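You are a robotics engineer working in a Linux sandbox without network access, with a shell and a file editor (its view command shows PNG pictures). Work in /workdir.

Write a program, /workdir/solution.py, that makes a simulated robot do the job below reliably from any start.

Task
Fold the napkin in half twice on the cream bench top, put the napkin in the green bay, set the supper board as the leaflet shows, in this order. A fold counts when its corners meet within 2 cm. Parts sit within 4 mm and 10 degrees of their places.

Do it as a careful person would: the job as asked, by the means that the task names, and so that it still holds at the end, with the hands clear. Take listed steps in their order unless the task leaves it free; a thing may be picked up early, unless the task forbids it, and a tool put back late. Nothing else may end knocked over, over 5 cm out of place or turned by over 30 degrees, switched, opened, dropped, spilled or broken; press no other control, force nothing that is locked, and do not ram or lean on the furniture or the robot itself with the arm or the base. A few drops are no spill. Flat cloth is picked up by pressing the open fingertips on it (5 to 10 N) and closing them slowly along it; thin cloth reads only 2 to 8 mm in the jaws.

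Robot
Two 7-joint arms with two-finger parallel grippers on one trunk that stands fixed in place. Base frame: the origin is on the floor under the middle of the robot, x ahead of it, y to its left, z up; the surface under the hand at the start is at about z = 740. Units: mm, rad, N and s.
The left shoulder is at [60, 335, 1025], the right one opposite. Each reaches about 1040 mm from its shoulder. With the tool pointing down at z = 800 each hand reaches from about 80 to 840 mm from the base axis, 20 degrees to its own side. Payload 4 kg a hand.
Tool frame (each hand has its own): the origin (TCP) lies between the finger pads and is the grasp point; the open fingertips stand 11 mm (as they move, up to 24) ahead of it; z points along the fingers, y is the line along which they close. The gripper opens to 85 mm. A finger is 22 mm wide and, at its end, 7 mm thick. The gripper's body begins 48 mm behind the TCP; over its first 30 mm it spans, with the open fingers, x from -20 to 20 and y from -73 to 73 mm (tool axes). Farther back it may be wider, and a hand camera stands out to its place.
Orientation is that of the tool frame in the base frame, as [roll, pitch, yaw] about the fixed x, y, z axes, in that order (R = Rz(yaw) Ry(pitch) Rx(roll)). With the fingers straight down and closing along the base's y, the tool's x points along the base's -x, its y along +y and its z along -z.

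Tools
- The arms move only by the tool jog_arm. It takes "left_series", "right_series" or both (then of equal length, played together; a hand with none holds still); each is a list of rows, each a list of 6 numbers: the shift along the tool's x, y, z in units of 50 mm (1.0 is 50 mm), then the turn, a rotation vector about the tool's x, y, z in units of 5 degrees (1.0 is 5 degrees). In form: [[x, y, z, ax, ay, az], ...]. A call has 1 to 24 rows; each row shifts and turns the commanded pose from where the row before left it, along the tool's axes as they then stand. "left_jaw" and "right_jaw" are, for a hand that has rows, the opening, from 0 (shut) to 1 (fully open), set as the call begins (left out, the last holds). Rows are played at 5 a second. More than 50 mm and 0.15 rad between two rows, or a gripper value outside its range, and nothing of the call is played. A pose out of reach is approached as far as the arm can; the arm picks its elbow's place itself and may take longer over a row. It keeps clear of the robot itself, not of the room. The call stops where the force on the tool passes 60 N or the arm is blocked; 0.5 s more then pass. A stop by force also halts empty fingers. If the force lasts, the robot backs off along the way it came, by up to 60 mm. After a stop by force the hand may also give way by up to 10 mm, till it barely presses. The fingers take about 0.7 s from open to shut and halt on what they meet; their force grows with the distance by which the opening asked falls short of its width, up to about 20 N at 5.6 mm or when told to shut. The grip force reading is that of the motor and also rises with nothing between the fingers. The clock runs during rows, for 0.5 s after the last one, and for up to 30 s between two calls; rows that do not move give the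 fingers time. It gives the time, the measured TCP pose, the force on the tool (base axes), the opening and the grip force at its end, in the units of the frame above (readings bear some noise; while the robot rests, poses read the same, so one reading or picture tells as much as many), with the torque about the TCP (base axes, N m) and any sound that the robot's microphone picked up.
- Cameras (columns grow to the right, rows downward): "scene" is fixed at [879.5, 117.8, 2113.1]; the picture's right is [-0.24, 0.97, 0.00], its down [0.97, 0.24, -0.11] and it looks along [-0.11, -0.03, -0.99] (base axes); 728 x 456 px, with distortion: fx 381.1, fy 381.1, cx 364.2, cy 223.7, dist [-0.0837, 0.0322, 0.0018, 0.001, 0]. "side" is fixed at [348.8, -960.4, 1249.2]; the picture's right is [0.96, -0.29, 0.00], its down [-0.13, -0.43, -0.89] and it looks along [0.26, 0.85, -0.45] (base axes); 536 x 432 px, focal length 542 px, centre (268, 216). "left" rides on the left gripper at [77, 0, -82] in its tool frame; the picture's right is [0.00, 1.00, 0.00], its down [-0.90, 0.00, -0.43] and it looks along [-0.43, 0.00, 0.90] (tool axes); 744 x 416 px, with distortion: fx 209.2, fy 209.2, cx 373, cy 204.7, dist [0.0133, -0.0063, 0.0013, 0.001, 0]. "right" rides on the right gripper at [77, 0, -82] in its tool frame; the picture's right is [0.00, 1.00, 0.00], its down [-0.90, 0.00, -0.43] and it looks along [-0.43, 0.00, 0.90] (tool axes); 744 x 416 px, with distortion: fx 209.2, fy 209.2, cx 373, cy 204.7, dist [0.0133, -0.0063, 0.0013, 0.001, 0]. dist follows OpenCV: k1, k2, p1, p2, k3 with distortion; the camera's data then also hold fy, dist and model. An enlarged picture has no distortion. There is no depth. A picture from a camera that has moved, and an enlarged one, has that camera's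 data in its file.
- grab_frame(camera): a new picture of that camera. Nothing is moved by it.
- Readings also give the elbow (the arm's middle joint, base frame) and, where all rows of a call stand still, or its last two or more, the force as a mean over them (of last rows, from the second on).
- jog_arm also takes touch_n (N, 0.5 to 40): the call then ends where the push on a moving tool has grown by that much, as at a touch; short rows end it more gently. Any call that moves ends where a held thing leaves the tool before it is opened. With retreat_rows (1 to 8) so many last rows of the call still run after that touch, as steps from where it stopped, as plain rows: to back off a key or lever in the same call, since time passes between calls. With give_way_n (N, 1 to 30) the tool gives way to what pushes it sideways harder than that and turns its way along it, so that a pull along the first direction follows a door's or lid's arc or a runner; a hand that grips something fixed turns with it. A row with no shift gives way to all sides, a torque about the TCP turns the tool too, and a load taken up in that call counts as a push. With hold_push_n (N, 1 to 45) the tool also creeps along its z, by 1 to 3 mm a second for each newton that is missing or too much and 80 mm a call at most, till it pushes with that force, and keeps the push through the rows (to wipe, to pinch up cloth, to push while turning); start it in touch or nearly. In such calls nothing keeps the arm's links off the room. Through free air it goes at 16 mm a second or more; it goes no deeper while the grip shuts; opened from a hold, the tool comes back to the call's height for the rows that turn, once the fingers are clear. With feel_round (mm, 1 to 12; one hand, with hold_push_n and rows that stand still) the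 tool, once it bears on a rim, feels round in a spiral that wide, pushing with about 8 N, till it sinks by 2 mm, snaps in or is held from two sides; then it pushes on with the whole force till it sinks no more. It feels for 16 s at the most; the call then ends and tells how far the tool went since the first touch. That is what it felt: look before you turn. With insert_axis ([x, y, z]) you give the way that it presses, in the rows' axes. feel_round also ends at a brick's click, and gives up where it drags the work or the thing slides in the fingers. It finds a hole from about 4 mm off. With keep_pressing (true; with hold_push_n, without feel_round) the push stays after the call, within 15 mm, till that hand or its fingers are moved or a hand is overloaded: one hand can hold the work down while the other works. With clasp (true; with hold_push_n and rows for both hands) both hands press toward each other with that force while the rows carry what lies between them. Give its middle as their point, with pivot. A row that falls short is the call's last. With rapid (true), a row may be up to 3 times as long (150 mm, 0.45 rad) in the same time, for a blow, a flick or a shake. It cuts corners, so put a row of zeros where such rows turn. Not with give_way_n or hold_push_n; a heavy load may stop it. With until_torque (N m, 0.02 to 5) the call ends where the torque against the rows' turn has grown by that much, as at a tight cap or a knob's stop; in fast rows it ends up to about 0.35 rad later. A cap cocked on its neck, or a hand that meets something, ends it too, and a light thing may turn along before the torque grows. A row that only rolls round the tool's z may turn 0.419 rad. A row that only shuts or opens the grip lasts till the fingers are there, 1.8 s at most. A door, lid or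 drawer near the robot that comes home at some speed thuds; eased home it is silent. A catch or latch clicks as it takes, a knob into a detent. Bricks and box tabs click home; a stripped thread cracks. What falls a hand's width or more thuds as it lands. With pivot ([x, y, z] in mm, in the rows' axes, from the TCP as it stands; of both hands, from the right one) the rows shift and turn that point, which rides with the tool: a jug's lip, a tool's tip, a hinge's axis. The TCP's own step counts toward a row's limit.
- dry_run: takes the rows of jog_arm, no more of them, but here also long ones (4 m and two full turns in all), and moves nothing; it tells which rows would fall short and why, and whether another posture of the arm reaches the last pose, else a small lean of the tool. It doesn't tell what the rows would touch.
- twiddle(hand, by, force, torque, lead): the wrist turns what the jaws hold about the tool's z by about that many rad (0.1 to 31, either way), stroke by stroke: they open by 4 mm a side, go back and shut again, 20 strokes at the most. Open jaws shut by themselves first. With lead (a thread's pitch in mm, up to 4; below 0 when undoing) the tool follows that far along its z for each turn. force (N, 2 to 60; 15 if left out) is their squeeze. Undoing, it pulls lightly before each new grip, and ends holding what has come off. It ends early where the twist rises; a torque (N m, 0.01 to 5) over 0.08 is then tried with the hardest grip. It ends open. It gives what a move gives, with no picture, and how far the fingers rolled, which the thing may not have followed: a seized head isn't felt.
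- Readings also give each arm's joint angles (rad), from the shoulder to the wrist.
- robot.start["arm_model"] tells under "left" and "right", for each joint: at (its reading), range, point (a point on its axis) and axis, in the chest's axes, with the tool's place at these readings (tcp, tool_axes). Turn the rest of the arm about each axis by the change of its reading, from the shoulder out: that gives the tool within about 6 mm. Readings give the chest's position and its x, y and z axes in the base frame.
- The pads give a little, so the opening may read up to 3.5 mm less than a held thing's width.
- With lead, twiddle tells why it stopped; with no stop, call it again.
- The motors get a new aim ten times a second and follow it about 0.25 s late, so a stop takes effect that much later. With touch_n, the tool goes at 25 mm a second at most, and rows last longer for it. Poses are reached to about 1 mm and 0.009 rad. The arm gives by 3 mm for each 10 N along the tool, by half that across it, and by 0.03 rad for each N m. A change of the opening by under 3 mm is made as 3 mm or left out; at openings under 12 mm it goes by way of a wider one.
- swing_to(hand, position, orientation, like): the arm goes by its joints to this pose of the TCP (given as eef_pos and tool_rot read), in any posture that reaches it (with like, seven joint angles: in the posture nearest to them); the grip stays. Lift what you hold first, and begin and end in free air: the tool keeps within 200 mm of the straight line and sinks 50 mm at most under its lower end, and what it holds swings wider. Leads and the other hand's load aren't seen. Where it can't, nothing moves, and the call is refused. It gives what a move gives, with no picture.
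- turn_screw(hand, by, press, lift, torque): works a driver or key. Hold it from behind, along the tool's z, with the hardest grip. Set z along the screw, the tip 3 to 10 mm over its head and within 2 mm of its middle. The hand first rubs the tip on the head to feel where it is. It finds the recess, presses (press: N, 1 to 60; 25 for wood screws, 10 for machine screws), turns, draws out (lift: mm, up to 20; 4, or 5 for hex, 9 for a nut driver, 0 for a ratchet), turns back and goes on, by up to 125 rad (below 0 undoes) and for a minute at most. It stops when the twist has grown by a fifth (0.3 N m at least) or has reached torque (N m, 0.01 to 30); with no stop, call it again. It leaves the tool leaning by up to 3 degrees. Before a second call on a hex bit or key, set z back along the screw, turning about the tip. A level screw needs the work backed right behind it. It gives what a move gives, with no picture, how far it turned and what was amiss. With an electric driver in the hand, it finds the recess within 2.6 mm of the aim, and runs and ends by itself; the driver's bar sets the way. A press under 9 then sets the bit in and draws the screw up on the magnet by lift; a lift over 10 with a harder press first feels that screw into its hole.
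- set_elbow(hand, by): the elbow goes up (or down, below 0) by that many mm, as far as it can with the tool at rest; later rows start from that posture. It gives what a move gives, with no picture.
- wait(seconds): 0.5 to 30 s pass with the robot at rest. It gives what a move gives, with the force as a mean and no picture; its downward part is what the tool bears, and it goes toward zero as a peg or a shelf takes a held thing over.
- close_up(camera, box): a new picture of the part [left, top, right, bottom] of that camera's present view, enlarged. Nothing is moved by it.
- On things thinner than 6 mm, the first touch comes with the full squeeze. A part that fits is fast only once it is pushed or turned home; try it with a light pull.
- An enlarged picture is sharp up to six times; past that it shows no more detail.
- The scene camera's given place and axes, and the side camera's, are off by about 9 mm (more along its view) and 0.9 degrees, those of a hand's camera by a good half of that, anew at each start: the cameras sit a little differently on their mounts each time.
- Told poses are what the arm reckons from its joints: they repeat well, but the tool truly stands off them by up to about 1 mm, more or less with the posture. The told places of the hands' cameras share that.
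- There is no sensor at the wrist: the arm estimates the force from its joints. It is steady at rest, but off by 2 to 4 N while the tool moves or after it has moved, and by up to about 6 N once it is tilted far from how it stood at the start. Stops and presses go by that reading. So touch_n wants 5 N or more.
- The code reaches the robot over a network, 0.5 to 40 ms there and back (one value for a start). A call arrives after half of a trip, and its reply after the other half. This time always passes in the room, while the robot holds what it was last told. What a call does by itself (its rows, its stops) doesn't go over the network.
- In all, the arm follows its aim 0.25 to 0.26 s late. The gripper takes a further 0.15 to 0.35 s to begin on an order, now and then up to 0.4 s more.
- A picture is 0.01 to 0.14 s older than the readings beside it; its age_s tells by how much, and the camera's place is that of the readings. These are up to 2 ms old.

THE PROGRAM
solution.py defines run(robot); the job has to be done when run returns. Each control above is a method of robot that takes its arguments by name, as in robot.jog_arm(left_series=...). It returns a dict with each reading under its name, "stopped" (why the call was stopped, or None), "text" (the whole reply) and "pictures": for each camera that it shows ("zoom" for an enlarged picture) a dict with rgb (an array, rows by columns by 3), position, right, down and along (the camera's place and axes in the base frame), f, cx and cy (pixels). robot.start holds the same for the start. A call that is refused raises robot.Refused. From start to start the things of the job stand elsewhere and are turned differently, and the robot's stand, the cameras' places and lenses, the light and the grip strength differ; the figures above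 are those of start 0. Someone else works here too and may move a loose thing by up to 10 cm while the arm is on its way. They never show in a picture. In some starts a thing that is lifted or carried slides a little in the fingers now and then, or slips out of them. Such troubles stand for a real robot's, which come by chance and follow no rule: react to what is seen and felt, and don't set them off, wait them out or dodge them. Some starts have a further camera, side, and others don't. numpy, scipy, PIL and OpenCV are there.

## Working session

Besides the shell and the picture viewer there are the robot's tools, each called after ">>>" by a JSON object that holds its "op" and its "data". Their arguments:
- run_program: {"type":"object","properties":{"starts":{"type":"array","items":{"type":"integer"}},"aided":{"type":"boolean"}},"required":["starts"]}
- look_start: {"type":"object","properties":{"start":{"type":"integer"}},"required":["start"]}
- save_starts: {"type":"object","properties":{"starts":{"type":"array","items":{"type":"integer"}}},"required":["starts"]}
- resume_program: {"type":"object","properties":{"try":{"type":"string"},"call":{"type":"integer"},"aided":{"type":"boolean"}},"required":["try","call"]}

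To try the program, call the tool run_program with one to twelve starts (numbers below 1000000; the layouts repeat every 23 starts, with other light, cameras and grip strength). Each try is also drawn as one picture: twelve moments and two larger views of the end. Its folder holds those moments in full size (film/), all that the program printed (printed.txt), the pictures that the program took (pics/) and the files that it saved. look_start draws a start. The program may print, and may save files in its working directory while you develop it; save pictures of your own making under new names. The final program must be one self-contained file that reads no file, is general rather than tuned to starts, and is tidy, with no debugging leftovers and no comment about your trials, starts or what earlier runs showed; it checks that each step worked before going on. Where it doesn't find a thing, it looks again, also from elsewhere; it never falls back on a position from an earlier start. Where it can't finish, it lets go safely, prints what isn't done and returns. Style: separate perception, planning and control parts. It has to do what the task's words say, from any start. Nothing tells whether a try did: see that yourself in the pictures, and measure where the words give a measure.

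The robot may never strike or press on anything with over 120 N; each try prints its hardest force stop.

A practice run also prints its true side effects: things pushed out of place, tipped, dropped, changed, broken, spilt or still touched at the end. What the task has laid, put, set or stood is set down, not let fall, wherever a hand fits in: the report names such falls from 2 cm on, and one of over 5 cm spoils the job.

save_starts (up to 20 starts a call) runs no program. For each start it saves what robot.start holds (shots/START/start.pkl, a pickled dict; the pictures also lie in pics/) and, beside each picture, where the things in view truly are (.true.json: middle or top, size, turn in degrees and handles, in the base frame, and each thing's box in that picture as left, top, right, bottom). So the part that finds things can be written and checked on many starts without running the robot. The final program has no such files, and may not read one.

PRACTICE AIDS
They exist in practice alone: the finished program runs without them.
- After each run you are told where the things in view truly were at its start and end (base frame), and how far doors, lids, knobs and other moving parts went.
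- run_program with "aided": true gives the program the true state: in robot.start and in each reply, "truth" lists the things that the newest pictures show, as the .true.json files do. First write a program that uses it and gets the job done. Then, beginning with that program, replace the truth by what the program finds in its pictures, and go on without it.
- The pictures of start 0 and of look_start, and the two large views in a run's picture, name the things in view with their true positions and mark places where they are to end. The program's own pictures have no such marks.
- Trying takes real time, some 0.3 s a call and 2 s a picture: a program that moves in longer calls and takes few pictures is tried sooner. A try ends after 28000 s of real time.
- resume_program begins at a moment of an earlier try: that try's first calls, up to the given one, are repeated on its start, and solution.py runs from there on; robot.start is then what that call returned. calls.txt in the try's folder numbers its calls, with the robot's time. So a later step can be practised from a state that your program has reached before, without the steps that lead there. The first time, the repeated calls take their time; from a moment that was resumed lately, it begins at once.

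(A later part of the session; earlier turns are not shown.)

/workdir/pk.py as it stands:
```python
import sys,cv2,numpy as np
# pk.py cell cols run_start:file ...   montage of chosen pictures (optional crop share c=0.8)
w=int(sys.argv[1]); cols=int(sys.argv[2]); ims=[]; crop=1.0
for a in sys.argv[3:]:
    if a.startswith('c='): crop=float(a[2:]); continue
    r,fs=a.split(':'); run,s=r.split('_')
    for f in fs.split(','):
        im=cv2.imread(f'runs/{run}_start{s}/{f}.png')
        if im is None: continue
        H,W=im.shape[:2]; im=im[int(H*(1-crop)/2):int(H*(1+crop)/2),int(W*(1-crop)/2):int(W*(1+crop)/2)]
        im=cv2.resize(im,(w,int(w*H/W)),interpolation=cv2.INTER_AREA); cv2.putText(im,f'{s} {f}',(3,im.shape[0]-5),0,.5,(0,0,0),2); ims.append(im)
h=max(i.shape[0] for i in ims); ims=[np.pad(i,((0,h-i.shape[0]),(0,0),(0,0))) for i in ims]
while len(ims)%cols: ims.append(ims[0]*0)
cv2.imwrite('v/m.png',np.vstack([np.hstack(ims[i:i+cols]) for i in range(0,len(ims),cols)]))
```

```bash
cd /workdir && cat src/4_perception_cloth.py; cat zm.py; cat lg.py; cat dev_full.py
```

```text
# ---------------------------------------------------------------- the napkin

def find_front(view, front):
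    """Corrects a frame on the bench's front edge by a view from over the bench. None if the edge doesn't show."""
    xs, ys = np.arange(-45, 45.1, 0.5), np.arange(-300, 301, 5.0)
    warmth = view.sample(view.rgb[..., 0] - view.rgb[..., 2], front.out([[(x, y, 0) for x in xs] for y in ys]))
    rise = np.nan_to_num(warmth[:, 8:] - warmth[:, :-8])
    shows = rise.max(1) > 12
    if shows.sum() < 40:
        return None
    xs, ys = xs[rise.argmax(1) + 4][shows], ys[shows]
    fit = least_squares(lambda line: line[0] - line[1] * ys / LEVER - xs, [np.median(xs), 0], loss="cauchy")
    return front.along(fit.x[0]).turned(fit.x[1] / LEVER) if np.sum(np.abs(fit.fun) < 1.5) > 35 else None


@dataclass
class Tip:
    """A point of the napkin's outline. `lattice` tells how much it looks like a true corner."""
    p: np.ndarray
    outward: float
    angle: float
    lattice: float

    @property
    def plain(self):
        """A corner that lies flat shows its cell."""
        return self.lattice > 0.42

    @property
    def true(self):
        """A pleated corner is sharper than any fold's end."""
        return self.plain or self.angle < 1.3

    @property
    def spot(self):
        """Where it is pinched."""
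        return above(self.p - INSET * toward(self.outward))


@dataclass
class Hem:
    """An edge of the napkin: a frame at its middle with x pointing into the cloth, and half its length."""
    frame: Pose
    half: float
    flaws: tuple = (0.0, 0.0)   # how far its left and its right corner are out of true

    @staticmethod
    def between(left, right, flaws=(0.0, 0.0)):
        return Hem(Pose.level((left + right) / 2, bearing(left - right) - np.pi / 2), norm(flat(left - right)) / 2, flaws)

    @property
    def whole(self):
        """Whether it is a whole side of the napkin, and not the end of the once folded strip."""
        return self.half > SIDE / 3

    @property
    def height(self):
        return 2.0 if self.whole else 4.5

    @property
    def fault(self):
        """The worst of its flaws, counting what it lacks in length."""
        return max(*self.flaws, abs(self.half - (SIDE - 6 if self.whole else STRIP[0]) / 2))

    def corners(self):
        return self.frame.out([(0, side * self.half, 0) for side in SIDES])

    def at(self, frame):
        return replace(self, frame=frame)


class Cloth:
    """The napkin as it shows from above: its outline, and the white lines on it."""
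    STEP = 1.5

    def __init__(self, view, frame, half):
        self.frame, self.half = frame, half
        points = grid(frame, half, half, self.STEP)
        red, yellow = view.sample(view.red, points), view.sample(view.yellow, points)
        mask = ((red > 0.5) & (yellow < 0.3) | (red > 0.33) & (yellow < 0.06)).astype(np.uint8)
        mask = cv2.morphologyEx(cv2.morphologyEx(mask, cv2.MORPH_CLOSE, disc(9)), cv2.MORPH_OPEN, disc(3))
        contours = cv2.findContours(mask, cv2.RETR_EXTERNAL, cv2.CHAIN_APPROX_NONE)[0]
        contour = max(contours, key=cv2.contourArea, default=np.zeros((1, 1, 2), np.int32))
        self.mask = cv2.drawContours(np.zeros_like(mask), [contour], 0, 1, -1)
        self.share = self.mask.sum() * (self.STEP / SIDE) ** 2
        if self.share < 0.05:
            raise Unseen("the napkin does not show")
        unseen = np.pad(np.isnan(red), 1, constant_values=True)
        self.whole = not np.any(unseen & (cv2.dilate(np.pad(self.mask, 1), disc(5)) > 0))
        self.middle = points[self.mask > 0].mean(0)
        self.white = np.nan_to_num(1 - red / np.nanpercentile(red[self.mask > 0], 65))
        self.outline = self.even(points[contour[:, 0, 1], contour[:, 0, 0]])

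    @staticmethod
    def even(points, pitch=2.0):
        """A closed line, smoothed and counterclockwise, with its points evenly spaced."""
        points = sum(np.roll(points, shift, 0) for shift in (-1, 0, 1)) / 3
        if np.cross(points - points[0], np.roll(points, -1, 0) - points[0])[:, 2].sum() < 0:
            points = points[::-1]
        points = np.vstack([points, points[:1]])
        along = np.r_[0, np.cumsum(np.linalg.norm(np.diff(points, axis=0), axis=1))]
        return np.column_stack([np.interp(np.arange(0, along[-1], pitch), along, axis) for axis in points.T])

    def sample(self, image, points):
        """One of its images at a two-dimensional array of points."""
        cells = ((self.frame.into(points)[..., :2] + self.half) / self.STEP - 0.5).astype(np.float32)
        return cv2.remap(image.astype(np.float32), cells[..., 1], cells[..., 0], cv2.INTER_LINEAR)

    def depth(self, point, outward):
        """How far the napkin goes back from a point."""
        return float(np.max((point - self.outline) @ toward(outward)))

    def reach(self, frame):
        """How far the outline goes along a frame's x axis; 0 if it doesn't cross that."""
        local = frame.into(self.outline)
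        near = local[np.abs(local[:, 1]) < 9, 0]
        return float(np.median(near[near > near.max() - 15])) if near.size else 0.0

    def white_line(self, frame):
        """The x of the white line that crosses a frame's x axis close by its origin; NaN if none shows."""
        offsets = np.arange(-18, 18.1, 0.5)
        points = frame.out([[(x, y, 0) for x in offsets] for y in range(-18, 19, 2)])
        profile = np.median(self.sample(self.white, points), axis=0)
        weights = np.maximum(profile - 0.6 * profile.max(), 0) * (np.abs(offsets - offsets[profile.argmax()]) < 7)
        return float(weights @ offsets / weights.sum()) if profile.max() - profile.min() > 0.25 else np.nan

    def ledge(self, frame, line=1):
        """How far the outline lies past the top layer's hem that a frame's x axis points to, by a white line."""
        return 6 - self.white_line(frame.along(self.reach(frame) - HEM - (line - 1) * CELL - 6))

    def within_corner(self, frame, side):
        """Frames within the corner near a frame's origin that point to its two edges: back along x, and to that side."""
        inner = frame.along(32, -32 * side)
        for _ in range(2):
            inner = inner.along(32 - self.reach(inner.turned(np.pi)))
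            inner = inner.along(0, side * (self.reach(inner.turned(side * np.pi / 2)) - 32))
        return inner.turned(np.pi), inner.turned(side * np.pi / 2)

    def corner(self, hem, side, front):
        """Where a corner of a hem truly lies, and how far it is out of true.

        Of two layers the mean counts. A hem that droops past the bench's front edge is
        measured by its second white line, and counts as if it stuck straight out.
        """
        back, aside = self.within_corner(hem.frame.along(0, side * hem.half), side)
        outward = back.R[:, 0] + aside.R[:, 0]
        square = back.p + 32 * outward
        near = self.outline[np.argsort(np.linalg.norm(self.outline - square, axis=1))]
        tip = near[np.argmax(near[:15] @ outward)] + 1.5 * outward
        ledges = np.nan_to_num([self.ledge(back), self.ledge(aside)], nan=CELL / 2)
        insets = np.clip(ledges - 3, 0, 16) / 2
        if front.into(near[:70])[:, 0].min() < -4:
            tip, ledges[0] = square, 0.0
            insets[0] = np.nan_to_num(-11 - self.white_line(back.along(32 + 11 - HEM - CELL)))
        flaw = max(np.abs(ledges).max(), norm(flat(tip - square)))
        return above(tip - insets[0] * back.R[:, 0] - insets[1] * aside.R[:, 0]), float(flaw)

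    def hem(self, expected, front):
        """The hem that lies about where one is expected."""
        for _ in range(2):
            points, flaws = zip(*(self.corner(expected, side, front) for side in SIDES))
            expected = Hem.between(*points, flaws)
        return expected

    def gap(self, frame, side, folds):
        """How far apart the napkin's own corners lie, after so many folds, at the corner near a frame's origin.

        Where a fold lies behind a hem, a lower layer that doesn't show lacks what the top one has too much.
        """
        misses = []
        for index, edge in enumerate(self.within_corner(frame, side)):
            excess = self.reach(edge) + self.reach(edge.turned(np.pi)) - HALF_FOLDED
            misses.append(max(abs(np.nan_to_num(self.ledge(edge), nan=SIDE)), 1.4 * excess * (index < folds)))
        return float(np.hypot(*misses))

    def box(self):
        """The rectangle that fits the outline: its frame, with x along the shorter side, and half sizes."""
        middle, sides, degrees = cv2.minAreaRect(self.outline[:, :2].astype(np.float32))

        def misses(values):
            local = np.abs(Pose.level(values[:2], values[2] / LEVER).into(self.outline)[:, :2])
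            return (local - values[3:]).max(1)

        start = [*middle, np.radians(degrees) * LEVER, *np.divide(sides, 2)]
        x, y, turn, *half = least_squares(misses, start, loss="cauchy", f_scale=3.0).x
        frame = Pose.level((x, y), turn / LEVER + np.pi / 2 * (half[0] > half[1]))
        return frame, np.sort(half)

    def askew(self, *sides):
        """By how much its outline differs from a rectangle with these sides, the shorter first."""
        frame, half = self.box()
        misses = (np.abs(frame.into(self.outline)[:, :2]) - half).max(1)
        return float(max(np.abs(2 * half - sides).max(), np.percentile(np.abs(misses), 90)))

    def line_strength(self, corner, edge, across):
        """How plainly a white line runs along an edge, a cell away from it."""
        along = np.linspace(6, 62, 20)
        offsets = np.array([(near, near + slant) for near in np.arange(31, 45, 1.5) for slant in np.arange(-9, 10, 3)])
        away = offsets[:, :1] + (offsets[:, 1:] - offsets[:, :1]) * along / 62
        points = corner + along[:, None] * edge + away[..., None] * across
        line = self.sample(self.white, points) - self.sample(self.white, points - 9 * across)
        return float(np.percentile(line, 30, axis=1).max())

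    def tips(self):
        """The outline's sharp points, the likeliest true corner first."""
        line = self.outline
        ahead, behind = (np.roll(line, -24 * sign, 0) - np.roll(line, -4 * sign, 0) for sign in (1, -1))
        angles = np.arctan2(np.cross(ahead, behind)[:, 2], (ahead * behind).sum(1)) % (2 * np.pi)
        bulge = np.cross(np.roll(line, -9, 0) - line, np.roll(line, 9, 0) - line)[:, 2] / -np.linalg.norm(
            np.roll(line, -9, 0) - np.roll(line, 9, 0), axis=1)
        tips = []
        for index in np.argsort(bulge):
            if bulge[index] > -4.5:
                break
            if angles[index] < 2.4 and all(norm(line[index] - tip.p) > 35 for tip in tips):
                first, second = unit(ahead[index]), unit(behind[index])
                outward = bearing(first) + angles[index] / 2 + np.pi
                point = line[index] + 3 * toward(outward)
                lattice = min(self.line_strength(point, first, second), self.line_strength(point, second, first))
                tips.append(Tip(point, wrap(outward), angles[index], lattice))
        return sorted(tips, key=lambda tip: -tip.lattice)

    def hems(self):
        """The edges that may be whole hems of the napkin. A corner that doesn't show plainly counts as flawed."""
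        found = []
        for left, right in permutations(self.tips(), 2):
            hem = Hem.between(left.p, right.p, tuple(0.0 if tip.plain else 12.0 if tip.true else 30.0 for tip in (left, right)))
            askew = [wrap(tip.outward - hem.frame.yaw - side * 0.75 * np.pi) for tip, side in zip((left, right), SIDES)]
            if (0.8 < 2 * hem.half / SIDE < 1.07 and np.abs(askew).max() < 0.6 and sum(hem.flaws) < 50
                    and hem.frame.into(self.outline)[:, 0].min() > -40):
                found.append(hem)
        return found


# zm.py rundir n1 n2 ... -> v/m.png montage of the program's zoom pictures
import cv2, numpy as np, sys
d=sys.argv[1]; ims=[]
for n in sys.argv[2:]:
    im=cv2.resize(cv2.imread(f'runs/{d}/pics/{int(n):03d}_zoom.png'),(620,347)); cv2.putText(im,n,(5,25),0,.8,(255,255,255),2); ims.append(im)
while len(ims)%3: ims.append(np.zeros_like(ims[0]))
cv2.imwrite('v/m.png',np.vstack([np.hstack(ims[i:i+3]) for i in range(0,len(ims),3)]))
import sys,re,glob,json
import numpy as np
# lg.py run [starts] : compact history of the face-grasp job
def C(l):
    m=re.findall(r'\[\[-?\d+,-?\d+,-?\d+\].*\]\]',l); return np.array(json.loads(m[-1])) if m else None
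def mx(c): return int(max(np.linalg.norm(a-b) for a in c for b in c))
def near(c): return '/'.join('%d,%d'%(q[0],q[2]) for q in c if q[0]<5)
def nums(s): return ','.join(str(int(float(x))) for x in s.split())
for d in sorted(glob.glob(f'runs/{sys.argv[1]}_start*'),key=lambda d:int(d.split('start')[1])):
    s=d.split('start')[1]
    if len(sys.argv)>2 and s not in sys.argv[2:]: continue
    out=[]
    for l in open(d+'/log.txt').read().split('\n'):
        w=l.split()
        if not w: continue
        c=C(l)
        if w[0]=='pull': out.append('pull')
        elif w[0]=='pinch' and w[2]=='0.0,': out.append('MISS')
        elif w[0]=='slide': out.append('sl%d'%l.count(':'))
        elif w[0]=='hem': out.append('h['+nums(re.findall(r'\]\] \[([^\]]*)\]',l)[0])+']'+('<'+near(c)+'>' if c is not None else ''))
        elif w[0]=='shut': out.append('W'+'/'.join(re.findall(r'\((\d+\.\d), array',l))+('<'+near(c)+'>' if c is not None else ''))
        elif w[0]=='lower': out.append('L['+nums(re.findall(r'\]\] \[([^\]]*)\]',l)[0])+']')
        elif w[0]=='FOLD1':
            g=''
            if c is not None: D=np.linalg.norm(c[:,None]-c,axis=2); g='=%d/%d'%min(((D[0,1],D[2,3]),(D[0,3],D[1,2])),key=sum)
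            out.append('\n    F1@%s[%s]%s'%(w[1],nums(l.split('[')[1].split(']')[0]),g))
        elif w[0]=='FOLD2': out.append('\n    F2@%s[%s]%s'%(w[1],nums(l.split('[')[1].split(']')[0]),'=%d'%mx(c) if c is not None else ''))
        elif w[0] in('TAKEN','PEEL','TURNED','DONE'): out.append(w[0][:2]+'@'+w[1])
        elif w[0]=='diamond': out.append('dia(%s)'%','.join(w[2:5])+('<'+near(c)+'>' if c is not None else ''))
        elif w[:2]==['over','bay']: out.append('ob'+w[3])
        elif w[0]=='delivery': out.append('del:'+w[1][0]+w[2])
        elif w[:2]==['in','bay']: out.append('BAY'+l.split(w[2],1)[1].split('[[')[0].replace('  ',' ')+('=%d'%mx(c) if c is not None else ''))
        elif w[0]=='at' and max(int(x) for x in re.findall(r'\((\d+), \d+\.\d\)',l))>8: out.append('!at'+l.strip()[2:60])
        elif w[0]=='not' or 'STOP' in l or w[0]=='short' or l.startswith('the ') or l.startswith('no '): out.append('!'+l.strip()[:44])
    print(s,' '.join(out))
plain_run = run
def run(robot):
    LIMIT[0] = 1500
    plain_run(Spy(robot)); DBG('END', Spy.me.n, Spy.me.time)
```

```bash
cd /workdir && python3 zm.py 098_start118 132 140 148 149 166 182 201 202 217 228 246 247 262 280 306 && ls runs/098_start116/pics | grep png | tr '\n' ' ' | cut -c1-700; echo; ls runs/098_start119/pics | grep png | tr '\n' ' ' | cut -c1-700
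```

```text
000_left.png 000_right.png 000_scene.png 000_side.png 004_zoom.png 007_zoom.png 011_zoom.png 014_zoom.png 018_zoom.png 023_zoom.png 026_zoom.png 030_zoom.png 034_zoom.png 037_zoom.png 040_zoom.png 043_zoom.png 047_zoom.png 066_zoom.png 069_zoom.png 089_zoom.png 101_zoom.png 113_zoom.png 133_zoom.png 153_zoom.png 154_zoom.png 167_zoom.png 180_zoom.png 190_zoom.png 209_zoom.png 210_zoom.png 226_zoom.png 244_zoom.png 268_zoom.png 271_zoom.png 272_zoom.png 276_zoom.png 281_zoom.png 284_zoom.png 287_zoom.png 290_zoom.png 291_zoom.png 301_zoom.png 302_zoom.png 305_zoom.png 306_zoom.png 311_zoom.png 322_zoom.png 325_zoom.png 328_zoom.png 331_zoom.png 332_zoom.png 343_zoom.png 344_zoom.png 347_zoom.

000_left.png 000_right.png 000_scene.png 000_side.png 007_zoom.png 011_zoom.png 014_zoom.png 018_zoom.png 022_zoom.png 027_zoom.png 030_zoom.png 034_zoom.png 038_zoom.png 042_zoom.png 044_zoom.png 048_zoom.png 051_zoom.png 072_zoom.png 094_zoom.png 113_zoom.png 131_zoom.png 150_zoom.png 151_zoom.png 167_zoom.png 179_zoom.png 197_zoom.png 198_zoom.png 215_zoom.png 233_zoom.png 259_zoom.png 262_zoom.png 263_zoom.png 268_zoom.png 276_zoom.png 277_zoom.png 280_zoom.png 283_zoom.png 284_zoom.png 288_zoom.png 292_zoom.png 296_zoom.png 299_zoom.png 302_zoom.png 303_zoom.png 313_zoom.png 314_zoom.png 317_zoom.png 318_zoom.png 322_zoom.png 333_zoom.png 336_zoom.png 339_zoom.png 342_zoom.png 343_zoom.
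```

View /workdir/v/m.png

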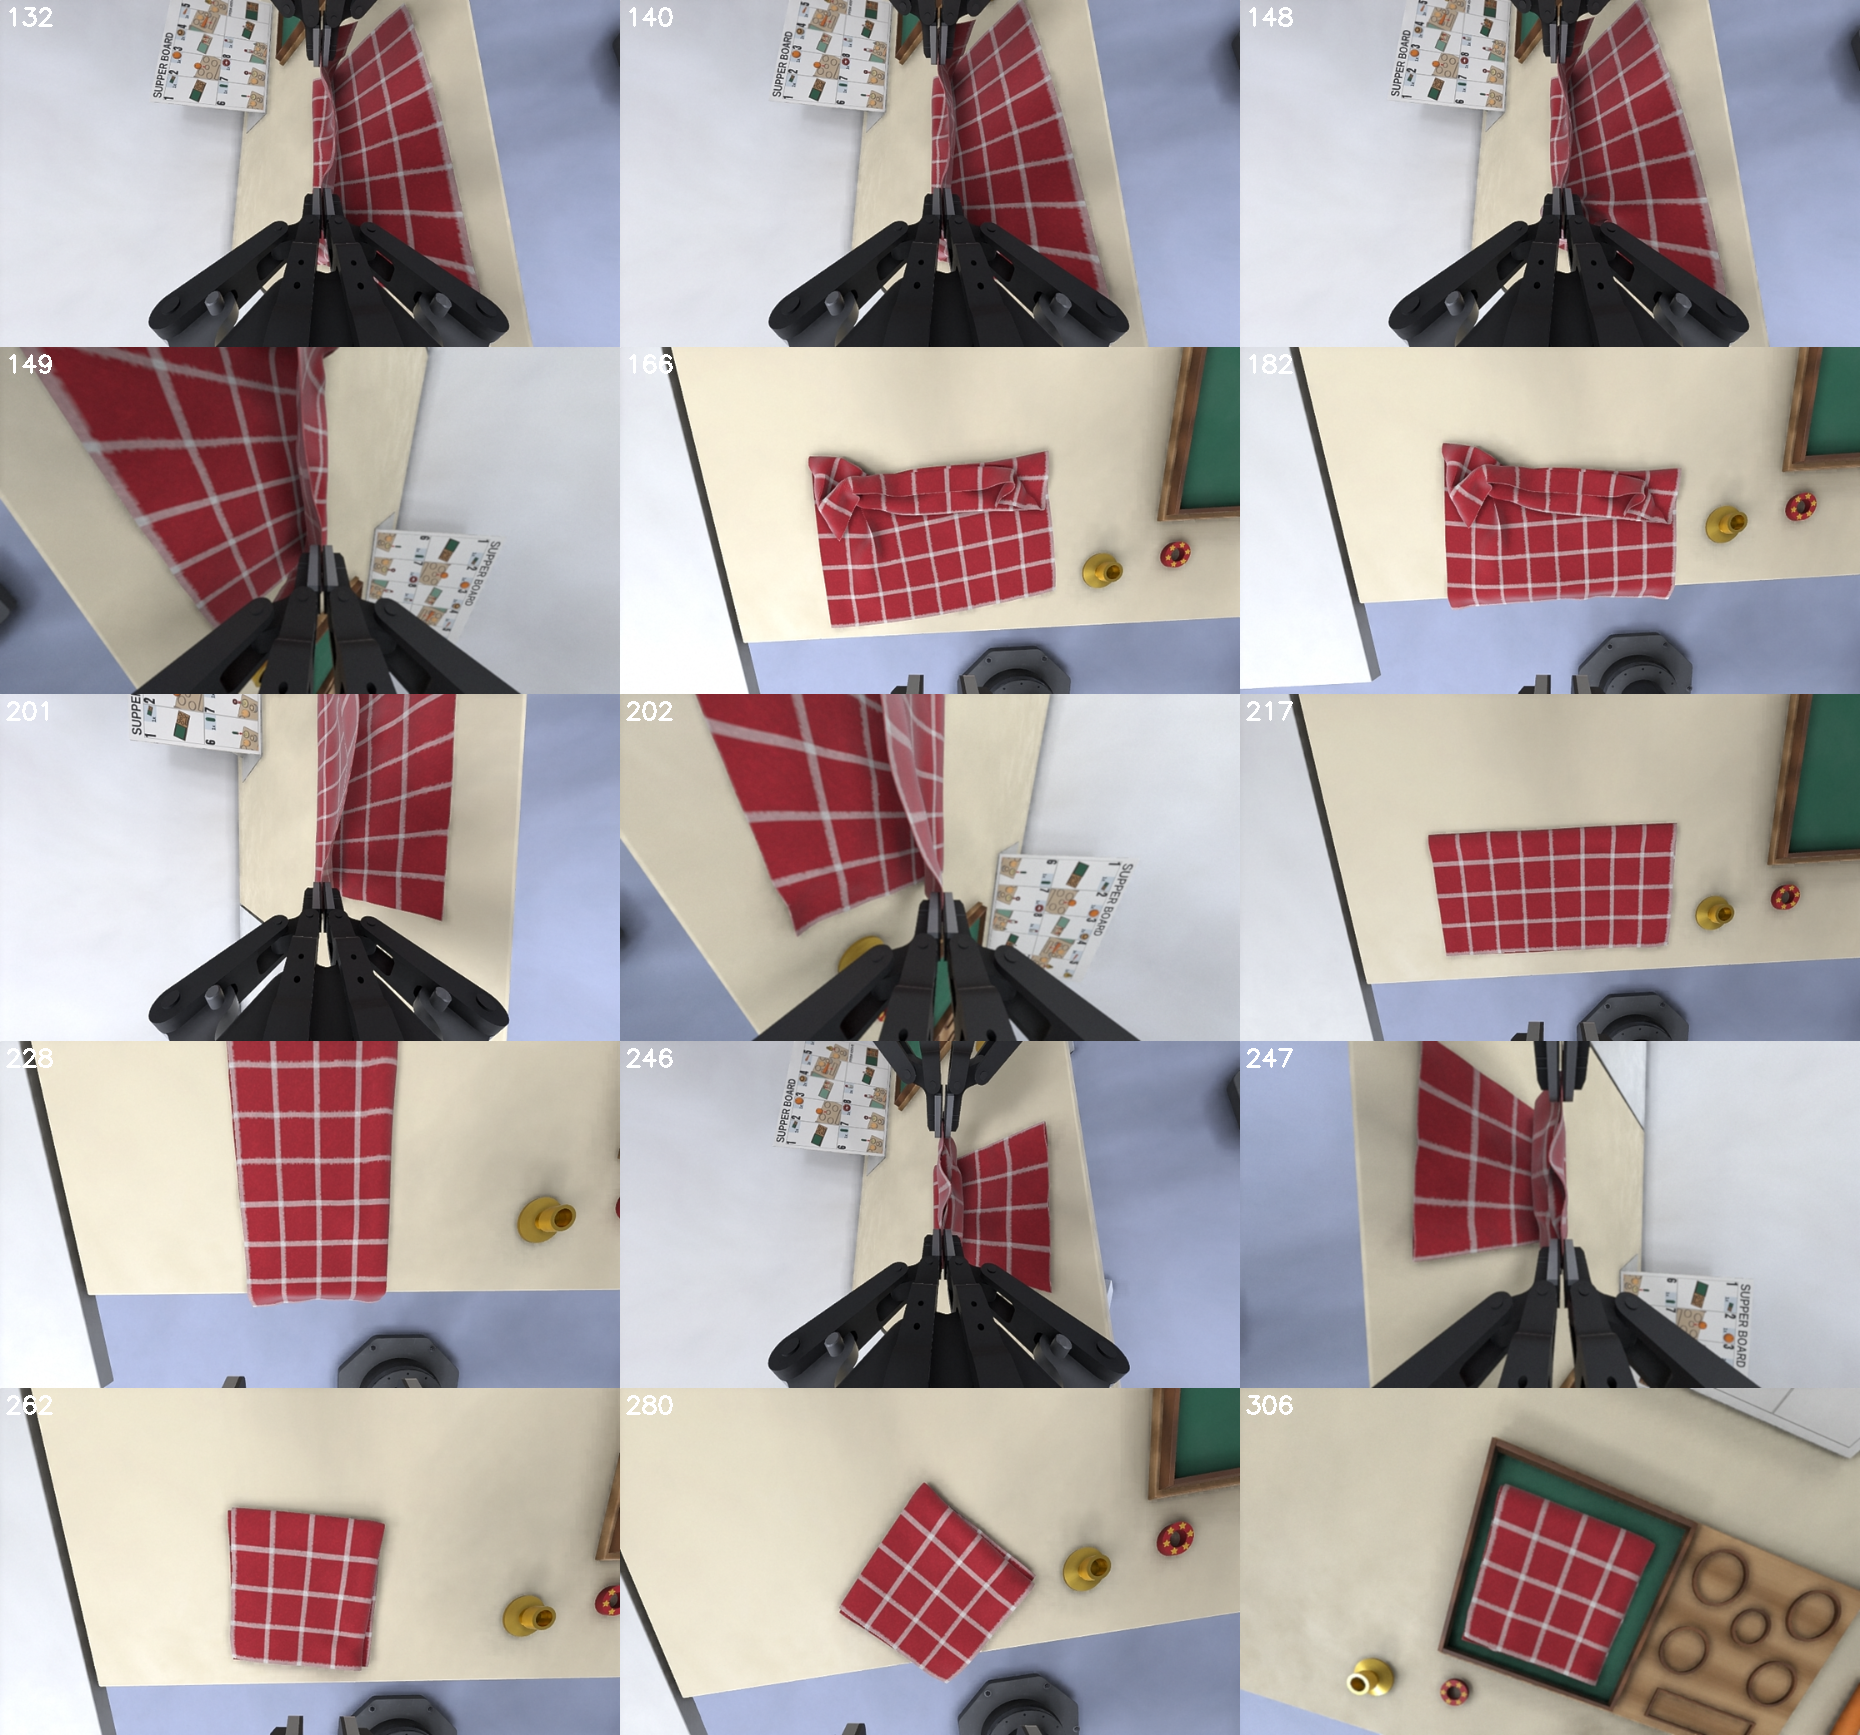

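```bash
cd /workdir && cat > cz.py <<'EOF'
# cz.py run_start:n,n,... -> v/m.png: the napkin cropped out of zoom pictures, enlarged
import sys,cv2,numpy as np
ims=[]
for a in sys.argv[1:]:
    r,fs=a.split(':'); run,s=r.split('_')
    for f in fs.split(','):
        im=cv2.imread(f'runs/{run}_start{s}/pics/{int(f):03d}_zoom.png')
        b,g,r_=[im[...,i].astype(float) for i in range(3)]
        m=((r_>1.7*g)&(r_>1.4*b)&(b>0.8*g)).astype(np.uint8); m=cv2.morphologyEx(m,cv2.MORPH_CLOSE,np.ones((11,11)))
        c=max(cv2.findContours(m,0,1)[0],key=cv2.contourArea); x,y,w,h=cv2.boundingRect(c); k=max(w,h)//2+20
        im=cv2.getRectSubPix(im,(2*k,2*k),(x+w/2,y+h/2)); im=cv2.resize(im,(500,500),interpolation=cv2.INTER_CUBIC)
        cv2.putText(im,f'{s} {f}',(3,20),0,.7,(0,0,0),2); ims.append(im)
while len(ims)%3: ims.append(ims[0]*0)
cv2.imwrite('v/m.png',np.vstack([np.hstack(ims[i:i+3]) for i in range(0,len(ims),3)]))
EOF
python3 cz.py 098_118:262,280,306 098_116:226,244,268 098_119:215,233,259
```

```text
(no output)
```

View /workdir/v/m.png

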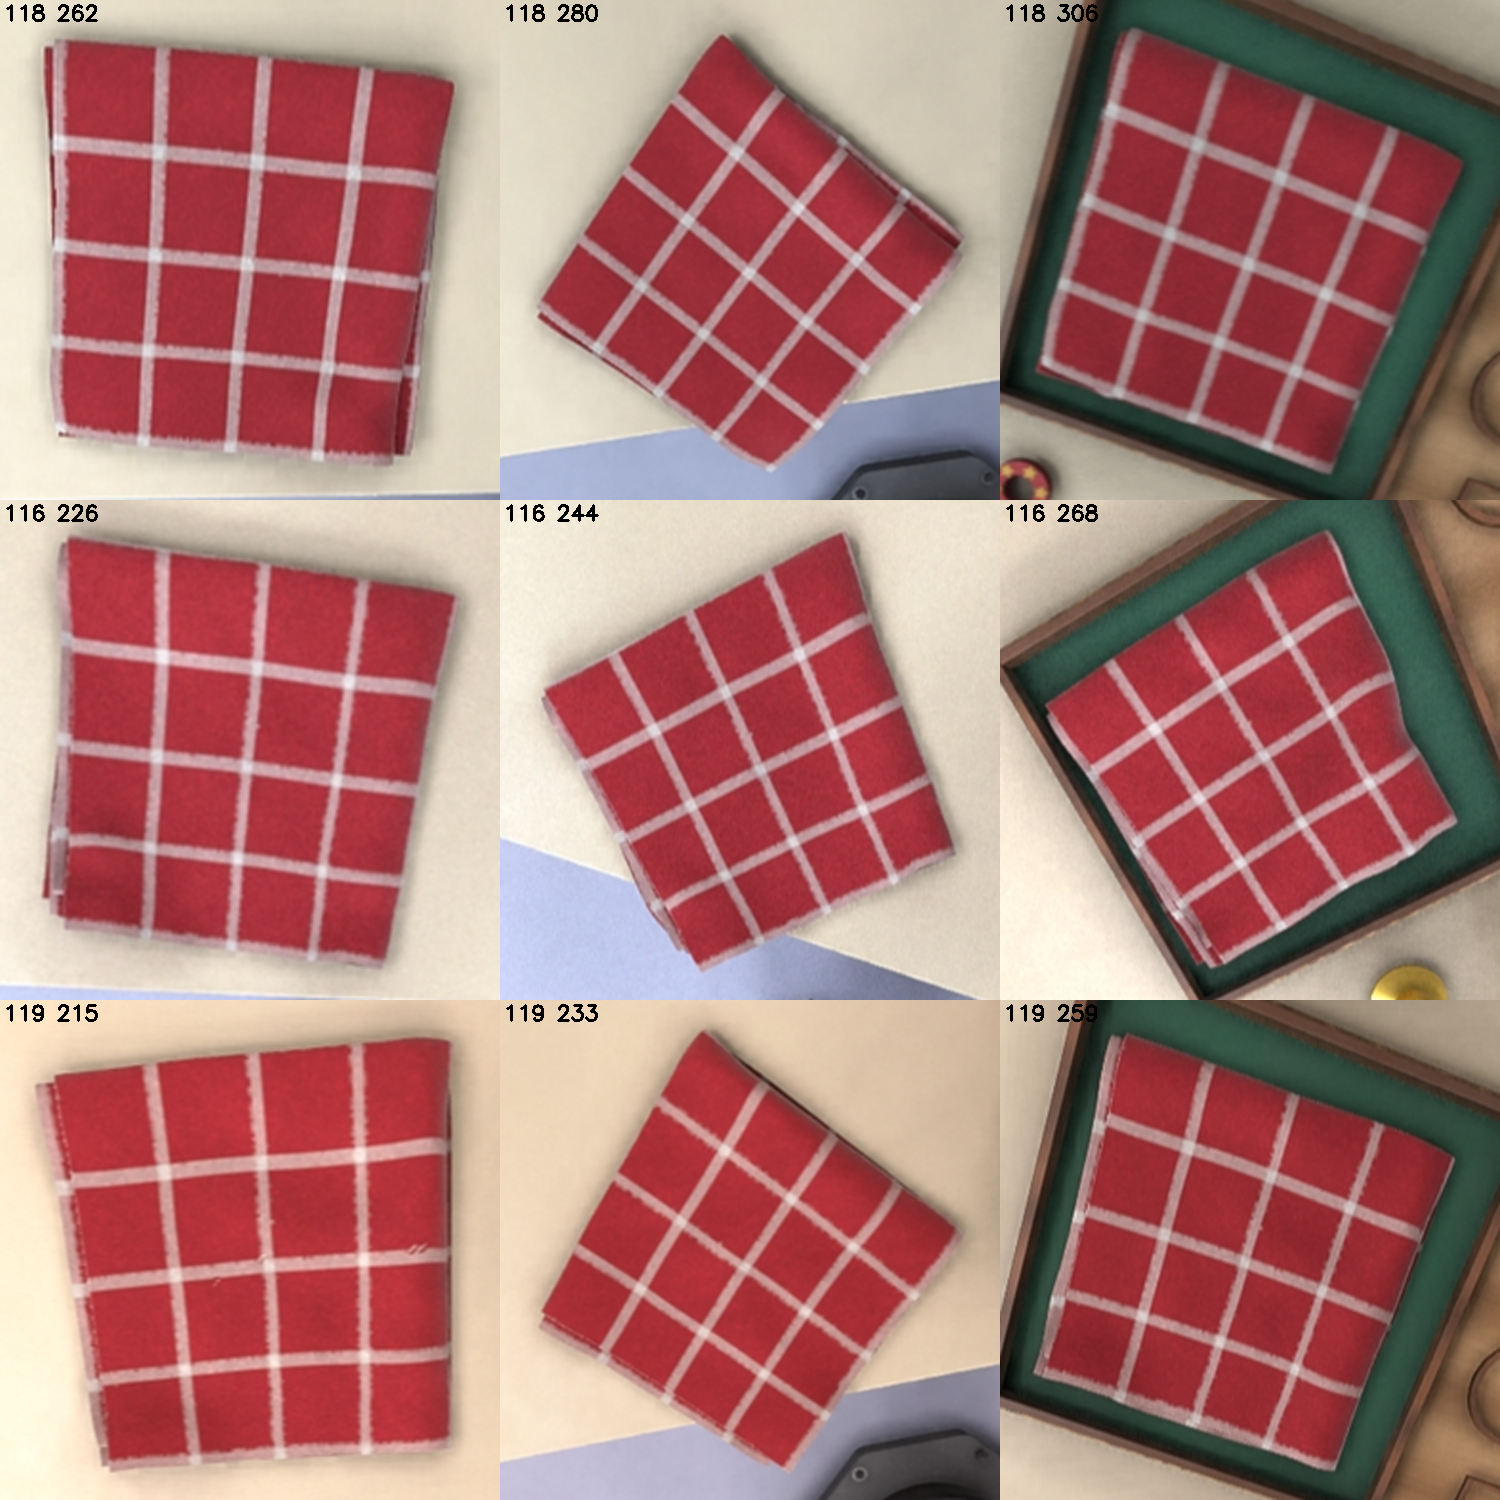

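```bash
cd /workdir && python3 lg.py 093 | grep -v "^[0-9]" | cut -c1-260; cat devlib.py
```

```text
    F1@135[2,5,2]=7/7 sl1 TU@143 h[5,7]<-6,-2/-10,1> sl1 h[6,7]<-14,-13/-20,-9> W2.1/2.9<-20,11/-22,13> TA@167 L[3,4] 
    F2@190[7,2]=12 del:[0.98, sl1 dia(1,-2,0)<-38,-11/-33,-3/-30,-10/-35,-11> W2.9<-40,12/-33,10/-30,8/-36,10> ob11 BAY [-7.4 1.5] 3 -9 2 =12 DO@231 !STOP 317 row 4 (left hand): the held thing l
    F1@128[3,1,2]=5/3 sl1 TU@136 h[1,1]<-16,-11/-22,-6> W2.0/2.0<-22,6/-24,7> TA@150 L[4,1] 
    F2@171[2,1]=7 del:[0.06, sl1 dia(0,0,-1)<-35,-12/-37,-6/-32,-14/-33,-11> W2.8<-38,12/-38,13/-35,10/-35,11> ob5 BAY [6.9 2.2] 2 -11 1 =5 DO@216
    F1@141[2,1,2]=1/6 sl1 TU@149 h[0,1]<-22,-15/-22,-14> W2.1/2.8<-27,6/-27,7> TA@163 L[3,3] 
    F2@186[1,1]=5 del:[0.14, sl1 dia(0,-1,0)<-38,-8/-36,-7/-35,-13/-37,-13> W3.1<-39,12/-37,12/-37,10/-39,11> ob4 BAY [ 2.1 -3.5] 1 -16 4 =6 DO@228
    F1@189[2,0,2]=4/6 sl1 TU@197 h[0,3]<-20,-9/-20,-16> W2.0/2.0<-23,6/-27,7> TA@211 L[2,1] 
    F2@233[2,1]=8 del:[0.06, sl1 dia(1,0,0)<-36,-11/-37,-16/-31,-16/-27,-19> W2.9<-38,13/-41,13/-36,11/-34,10> ob6 BAY [-5.2 -0.9] 2 -14 2 =5 DO@278
    F1@130[4,4,2]=10/8 sl1 TU@138 h[4,6]<-4,-19/-19,-13> W2.0/2.0<0,-1/-24,6> TA@152 L[2,2] 
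    F2@176[1,2]=19 del:[0.06, sl1 dia(0,-1,0)<-28,-9/-35,5/-26,-15/-31,-16> W2.7<-38,12/-35,12/-30,9/-36,11> ob5 BAY [-7.6 -1.9] 3 -9 3 =10 DO@219 !STOP 323 row 4 (right hand): the held thing  !STOP 398 row 5 (right hand): the held thing  !STOP 521 row 4 (righ
    F1@135[2,2,2]=3/9 sl1 TU@143 h[2,1]<-21,-12/-20,-11> W2.3/1.9<-26,6/-25,7> TA@157 L[3,2] 
    F2@179[1,1]=7 del:[0.16, sl1 dia(2,0,-1)<-38,-5/-35,-4/-31,-17/-36,-12> W3.0<-38,11/-35,11/-36,9/-37,10> ob2 BAY [-5. -1.5] 3 -12 4 =9 DO@223 !STOP 271 row 2 (right hand): the held thing 
    F1@119[3,2,3]=1/3 sl1 TU@127 h[2,0]<-25,-8/-24,-7> W2.4/2.0<-25,10/-25,10> TA@141 L[2,2] 
    F2@165[2,1]=9 del:[0.06, sl1 dia(0,-3,0)<-38,-9/-38,-9/-31,-15/-32,-13> W3.2<-40,12/-40,13/-35,9/-35,10> ob3 BAY [ 0.1 -5.6] 2 -11 1 =6 DO@208 !STOP 254 row 4 (right hand): the held thing 
    F1@122[2,1,4]=9/8 sl1 TU@130 h[0,3]<-8,-18/-20,-11> W2.4/1.9<-8,2/-26,8> TA@144 L[8,2] 
    F2@166[1,3]=19 del:[0.22, sl1 dia(1,1,-1)<-32,-11/-33,3/-29,-13/-34,-17> W3.2<-38,11/-32,11/-31,9/-39,11> ob5 BAY [-4.2 -2.4] 2 -11 4 =14 DO@209
    F1@165[3,3,2]=6/4 sl1 TU@173 h[2,1]<-18,-9/-19,-9> W2.1/2.1<-21,5/-22,6> TA@187 L[1,3] 
    F2@211[2,2]=9 del:[0.06, sl1 dia(2,-1,0)<-33,-16/-30,-12/-29,-9/-28,-18> W2.8<-36,11/-33,11/-32,11/-33,10> ob5 BAY [-4.7 -2.7] 1 -14 1 =11 DO@254 !STOP 340 row 4 (right hand): the held thing 
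    F1@119[2,1,3]=2/8 sl1 TU@127 h[0,4]<-20,-7/-18,-5> W2.1/2.1<-24,6/-23,7> TA@141 L[4,2] 
    F2@163[1,2]=7 del:[0.17, sl1 dia(1,0,0)<-38,-8/-34,-6/-32,-16/-37,-13> W3.2<-38,12/-35,11/-34,9/-38,11> ob7 BAY [4.5 3.2] 1 -13 3 =10 DO@206 !STOP 274 row 9 (right hand): the held thing  !STOP 298 row 1 (left hand): the held thing l !the job failed: the ca
    F1@160[2,1,2]=1/4 sl1 TU@168 h[1,1]<-20,-13/-22,-12> W1.9/2.4<-25,6/-27,7> TA@182 L[3,1] 
    F2@204[1,2]=10 del:[0.07, sl1 dia(1,-2,-1)<-37,-8/-37,-5/-30,-15/-34,-8> W3.2<-37,12/-37,13/-33,10/-34,11> ob6 BAY [ 2.7 -5.2] 2 -13 1 =5 DO@247
    F1@138[2,2,3]=4/3 sl1 TU@146 h[1,2]<-22,1/-20,10> W3.1/2.1<-22,12/-24,13> TA@160 L[3,2] 
    F2@182[2,2]=9 del:[0.88, sl1 dia(2,0,0)<-36,-9/-34,-7/-30,-11/-31,-10> W3.1<-39,11/-37,11/-34,8/-35,9> ob9 BAY [-6.9 0.2] 3 -9 2 =8 DO@223 !STOP 271 row 2 (left hand): the held thing l !STOP 309 row 4 (left hand): the held thing l
import pickle
LOG = open('log.txt', 'w')
def DBG(*a): print(*a, file=LOG, flush=True)
LIMIT = [1e9]
class Spy:
    def __init__(s, robot):
        s.r = robot; s.start = dict(robot.start); s.Refused = robot.Refused; s.n = 0; Spy.me = s; s.truth = {}
        s.take(s.start)
        if 'scene' not in s.start['pictures'] or s.start.get('time', 0) > 0:
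            s.start['pictures'] = {c: s.grab_frame(camera=c)['pictures'][c] for c in ('scene', 'left', 'right', 'side')}
    def take(s, out):
        s.time = out.get('time', getattr(s, 'time', 0))
        if out.get('truth'):
            s.last = out['truth']
            for t in out['truth']: s.truth[t['name']] = t
    def __getattr__(s, name):
        def call(**k):
            try: out = getattr(s.r, name)(**k)
            except s.Refused as e: DBG('   refused', name, k.get('hand', ''), str(e)[:150]); raise
            s.n += 1; s.take(out)
            if out.get('stopped') and 'as much as was asked' not in out['stopped']: DBG('   STOP', s.n, out['stopped'][11:95])
            if name != 'dry_run':
                odd = {k: v for k, v in out.items() if isinstance(v, str) and k not in ('text', 'stopped') and v and not k.startswith('stopped in')}
                if odd: DBG('   NOTE', s.n, str(odd)[:260])
            if s.time > LIMIT[0]: LIMIT[0] = 1e9; raise Failure('the dev time limit')
            return out
        return call
def TRUE(kind, pose, tool):
    mid = pose.out([0, 0, kind.height / 2 if kind is not CARROT else 9.3]) if kind is not CANDLE else pose.out([0, 0, 26])
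    c = [np.array(t['centre'], float) for t in getattr(Spy.me, 'last', []) if t['name'] == kind.name]
    return ('true', tool.R.T @ (min(c, key=lambda p: norm(p - mid)) - mid)) if c else ''
def true_bench():
    t = Spy.me.truth['cream bench top']; return Pose.level(t['top'], np.radians(t['yaw'] + 90))
def true_corners(): return np.array(Spy.me.truth['napkin']['own_corners'], float) if 'napkin' in Spy.me.truth else np.zeros((4, 3))
SNAP = [0]
def snap(view, centre, yaw, tag='', half=260):
    pts = grid(Pose.level(centre, yaw), half, half, 1.0)[::-1, ::-1]
    im = np.nan_to_num(np.dstack([view.sample(view.rgb[..., k], pts) for k in (2, 1, 0)])).astype(np.uint8).copy()
    if 'napkin' in Spy.me.truth:
        for i, c in enumerate(Pose.level(centre, yaw).into(true_corners())):
            cv2.putText(im, str(i), (int(half - c[1]) + 4 * i - 6, int(half - c[0]) - 4), 0, .45, (255, 0, 0), 1); cv2.circle(im, (int(half - c[1]), int(half - c[0])), 2, (0, 255, 0), -1)
    cv2.putText(im, tag, (4, 18), 0, .6, (0, 0, 0), 2); cv2.imwrite('o%02d.png' % SNAP[0], im); SNAP[0] += 1
np.set_printoptions(precision=1, suppress=True, legacy='1.25')
def SNAPC(view, c, bench, half=330):
    fr = Pose.level(bench.out([-70, 330, 0]), bench.yaw, 2) if bench.into(c.middle)[1] > 60 else Pose.level(c.middle, bench.yaw, 2)
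    pts = grid(fr, half, half, 1.5)[::-1, ::-1]
    im = np.nan_to_num(np.dstack([view.sample(view.rgb[..., k], pts) for k in (2, 1, 0)])).astype(np.uint8).copy()
    f = lambda P: tuple(int(x) for x in ((half - fr.into(P)[:2]) / 1.5)[::-1])
    tips = c.tips(); s = ''
    for t in tips:
        cv2.line(im, f(t.p), f(t.p + 20 * toward(t.outward)), (0, 255, 255), 2); cv2.putText(im, '%d' % (100 * t.lattice), f(t.p + 30 * toward(t.outward)), 0, .6, (0, 0, 0), 2)
    if 'napkin' in Spy.me.truth:
        C = true_corners()
        for i, q in enumerate(C): cv2.circle(im, f(q), 3, (0, 255, 0), -1); cv2.putText(im, str(i), f(q), 0, .6, (255, 0, 0), 2)
        s = ' '.join('%d,%d,%d' % tuple(q) for q in bench.into(C)) + ' ' + ' '.join(f'{i}{j}:{norm(C[i] - C[j]):.0f}' for i in range(4) for j in range(i) if norm(C[i] - C[j]) < 80)
    cv2.imwrite('o%02d.png' % SNAP[0], im); SNAP[0] += 1
    fr, hf = c.box()
    return 'o%02d t%d n%d %.2f %s box %.0f %.0f | %s' % (SNAP[0] - 1, Spy.me.time, Spy.me.n, c.share, '' if c.whole else 'CUT', *(2 * hf), s)
def GAPS(C): return ' '.join(f'{i}{j}:{norm(C[i] - C[j]):.0f}' for i in range(4) for j in range(i) if norm(C[i] - C[j]) < 80)
def PEEK(rig, hand, bench):
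    if 'napkin' not in Spy.me.truth: return ''
    v = rig.look(hand); cv2.imwrite('s%02d.png' % NS[0], v.rgb[::2, ::2, ::-1].astype(np.uint8)); NS[0] += 1
    C = true_corners(); return 's%02d z ' % (NS[0] - 1) + ' '.join('%d' % (q[2] - TOP) for q in C) + ' ' + GAPS(C)
NS = [0]
def SIDEV(rig, point, half=130, tag='', cam='side'):
    if cam not in rig.lenses: cam = 'scene'
    v = rig.look(cam, point + np.array([(sx * half, sy * half, sz * half * 0.6) for sx in (-1, 1) for sy in (-1, 1) for sz in (-1, 1)]) * 0.62)
    if 'napkin' not in Spy.me.truth: return ''
    im = v.rgb[..., ::-1].astype(np.uint8).copy(); C = true_corners()
    for i, q in enumerate(v.project(C)): cv2.putText(im, str(i), tuple(int(x) for x in q), 0, .5, (255, 0, 0), 2)
    cv2.putText(im, tag, (60, 18), 0, .6, (0, 0, 0), 2); cv2.imwrite('s%02d.png' % NS[0], im); NS[0] += 1
    return 's%02d %s z ' % (NS[0] - 1, tag) + ' '.join('%d' % (q[2] - TOP) for q in C) + ' ' + GAPS(C)
class FakePlace:
    def __init__(s, rig):
        s.rig = rig; rig.look('scene'); s.bench = true_bench()
        s.board = Pose.level(s.bench.out([-110, -170, 0]), s.bench.yaw - np.pi / 2)
def quick(robot):
    rig = Rig(Spy(robot)); key = round(float(rig.lenses['left'].f), 1), round(float(rig.lenses['scene'].f), 1)
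    if key in CAL:
        place = FakePlace(rig)
        for c in rig.mounts: rig.mounts[c], rig.tints[c] = (np.array(x) for x in CAL[key][c])
    else:
        place = Workplace(rig); DBG('CAL[%r] = %r' % (key, {c: (rig.mounts[c].round(4).tolist(), rig.tints[c].round(3).tolist()) for c in rig.mounts}))
    f = Folder.__new__(Folder); f.place, f.rig = place, rig; f.middle = above(true_corners().mean(0))
    if norm(true_corners() - true_corners().mean(0)) < 400: f.middle = above(Spy.me.truth['napkin']['centre'])
    f.hands = sorted(HANDS, key=lambda hand: -norm(f.middle - rig.arms[hand].shoulder))
    f.arms = [rig.arms[h] for h in f.hands]; f.hand, f.arm = f.hands[1], f.arms[1]; f.last = None; f.pair = [rig.arms[h] for h in HANDS]
    f.room = Room(Surroundings(place.bench, place.board, []))
    return rig, f
CAL = {}
CAL[(209.2, 381.1)] = {'scene': ([0.0, 0.0, 0.0, 0.0, 0.0, 0.0], [-0.046, -0.002]), 'left': ([3.3044, -3.0781, 1.4102, 1.0903, -0.341, 0.9611], [-0.028, 0.013]), 'right': ([3.2907, 4.0438, 1.1519, 1.1622, -1.0307, 0.5878], [-0.032, 0.01]), 'side': ([0.0, 0.0, 0.0, 0.0, 0.0, 0.0], [0.0, 0.0])}
def TIPV(rig, hand, tag='', half=50):
    v = rig.look(hand, rig.pose(hand).out(np.array([(x, y, 22) for x in (-10, 45) for y in (-half, half)])))
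    im = v.rgb[..., ::-1].astype(np.uint8).copy(); C = true_corners()
    cv2.putText(im, tag, (90, 30), 0, 1, (0, 0, 0), 2); cv2.imwrite('s%02d.png' % NS[0], im); NS[0] += 1
    return 's%02d %s z ' % (NS[0] - 1, tag) + ' '.join('%d' % (q[2] - TOP) for q in C) + ' ' + GAPS(C)
def LOCAL(frame): return str(frame.into(true_corners()).round().astype(int).tolist()).replace(' ', '') if 'napkin' in Spy.me.truth else ''
NG = [0]
def SNAPG(view, c, frame):
    pts = grid(frame, 170, 170, 1.0)[::-1, ::-1]
    im = np.nan_to_num(np.dstack([view.sample(view.rgb[..., k], pts) for k in (2, 1, 0)])).astype(np.uint8).copy()
    for q in frame.into(c.outline)[::4]: cv2.circle(im, (int(170 - q[1]), int(170 - q[0])), 0, (0, 255, 255), -1)
    if 'napkin' in Spy.me.truth:
        for i, q in enumerate(frame.into(true_corners())): cv2.circle(im, (int(170 - q[1]), int(170 - q[0])), 2, (0, 255, 0), -1)
    cv2.imwrite('g%02d.png' % NG[0], im); NG[0] += 1
    return 'g%02d n%d' % (NG[0] - 1, Spy.me.n)

def FRONT(front):
    if 'cream bench top' not in Spy.me.truth: return ''
    E = true_bench().along(-350); return E.into(front.p), round(np.degrees(wrap(front.yaw - E.yaw)), 2)
```

```bash
cd /workdir && python3 pk.py 744 3 098_118:pics/228_zoom,pics/246_zoom,pics/247_zoom 098_116:pics/190_zoom,pics/209_zoom,pics/210_zoom 098_119:pics/179_zoom,pics/197_zoom,pics/198_zoom; sed -n 217,264p runs/098_start118/calls.txt | tr '\n' ';'
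```

```text
217 485.8 s swing_to;218 489.5 s swing_to;219 491.8 s jog_arm;220 492.6 s jog_arm;221 492.6 s close_up;222 496.9 s jog_arm;223 505.4 s swing_to;224 505.4 s dry_run;225 510.9 s jog_arm;226 512.4 s jog_arm;227 518.8 s swing_to;228 522.8 s jog_arm;229 522.9 s dry_run;230 523.8 s jog_arm;231 526.5 s jog_arm;232 527.4 s jog_arm;233 531.0 s jog_arm;234 532.6 s jog_arm;235 534.4 s jog_arm;236 535.1 s jog_arm;237 535.1 s close_up;238 538.1 s jog_arm;239 544.8 s swing_to;240 548.1 s jog_arm;241 552.2 s jog_arm;242 553.1 s jog_arm;243 554.6 s jog_arm;244 555.5 s jog_arm;245 556.7 s jog_arm;246 558.0 s jog_arm;247 559.0 s jog_arm;248 564.3 s jog_arm;249 567.7 s jog_arm;250 568.9 s jog_arm;251 574.2 s jog_arm;252 575.5 s jog_arm;253 576.4 s jog_arm;254 578.1 s jog_arm;255 580.9 s jog_arm;256 581.8 s jog_arm;257 587.3 s jog_arm;258 592.2 s swing_to;259 595.9 s jog_arm;260 596.6 s jog_arm;261 596.7 s close_up;262 598.7 s jog_arm;263 599.4 s jog_arm;264 599.4 s close_up;
```

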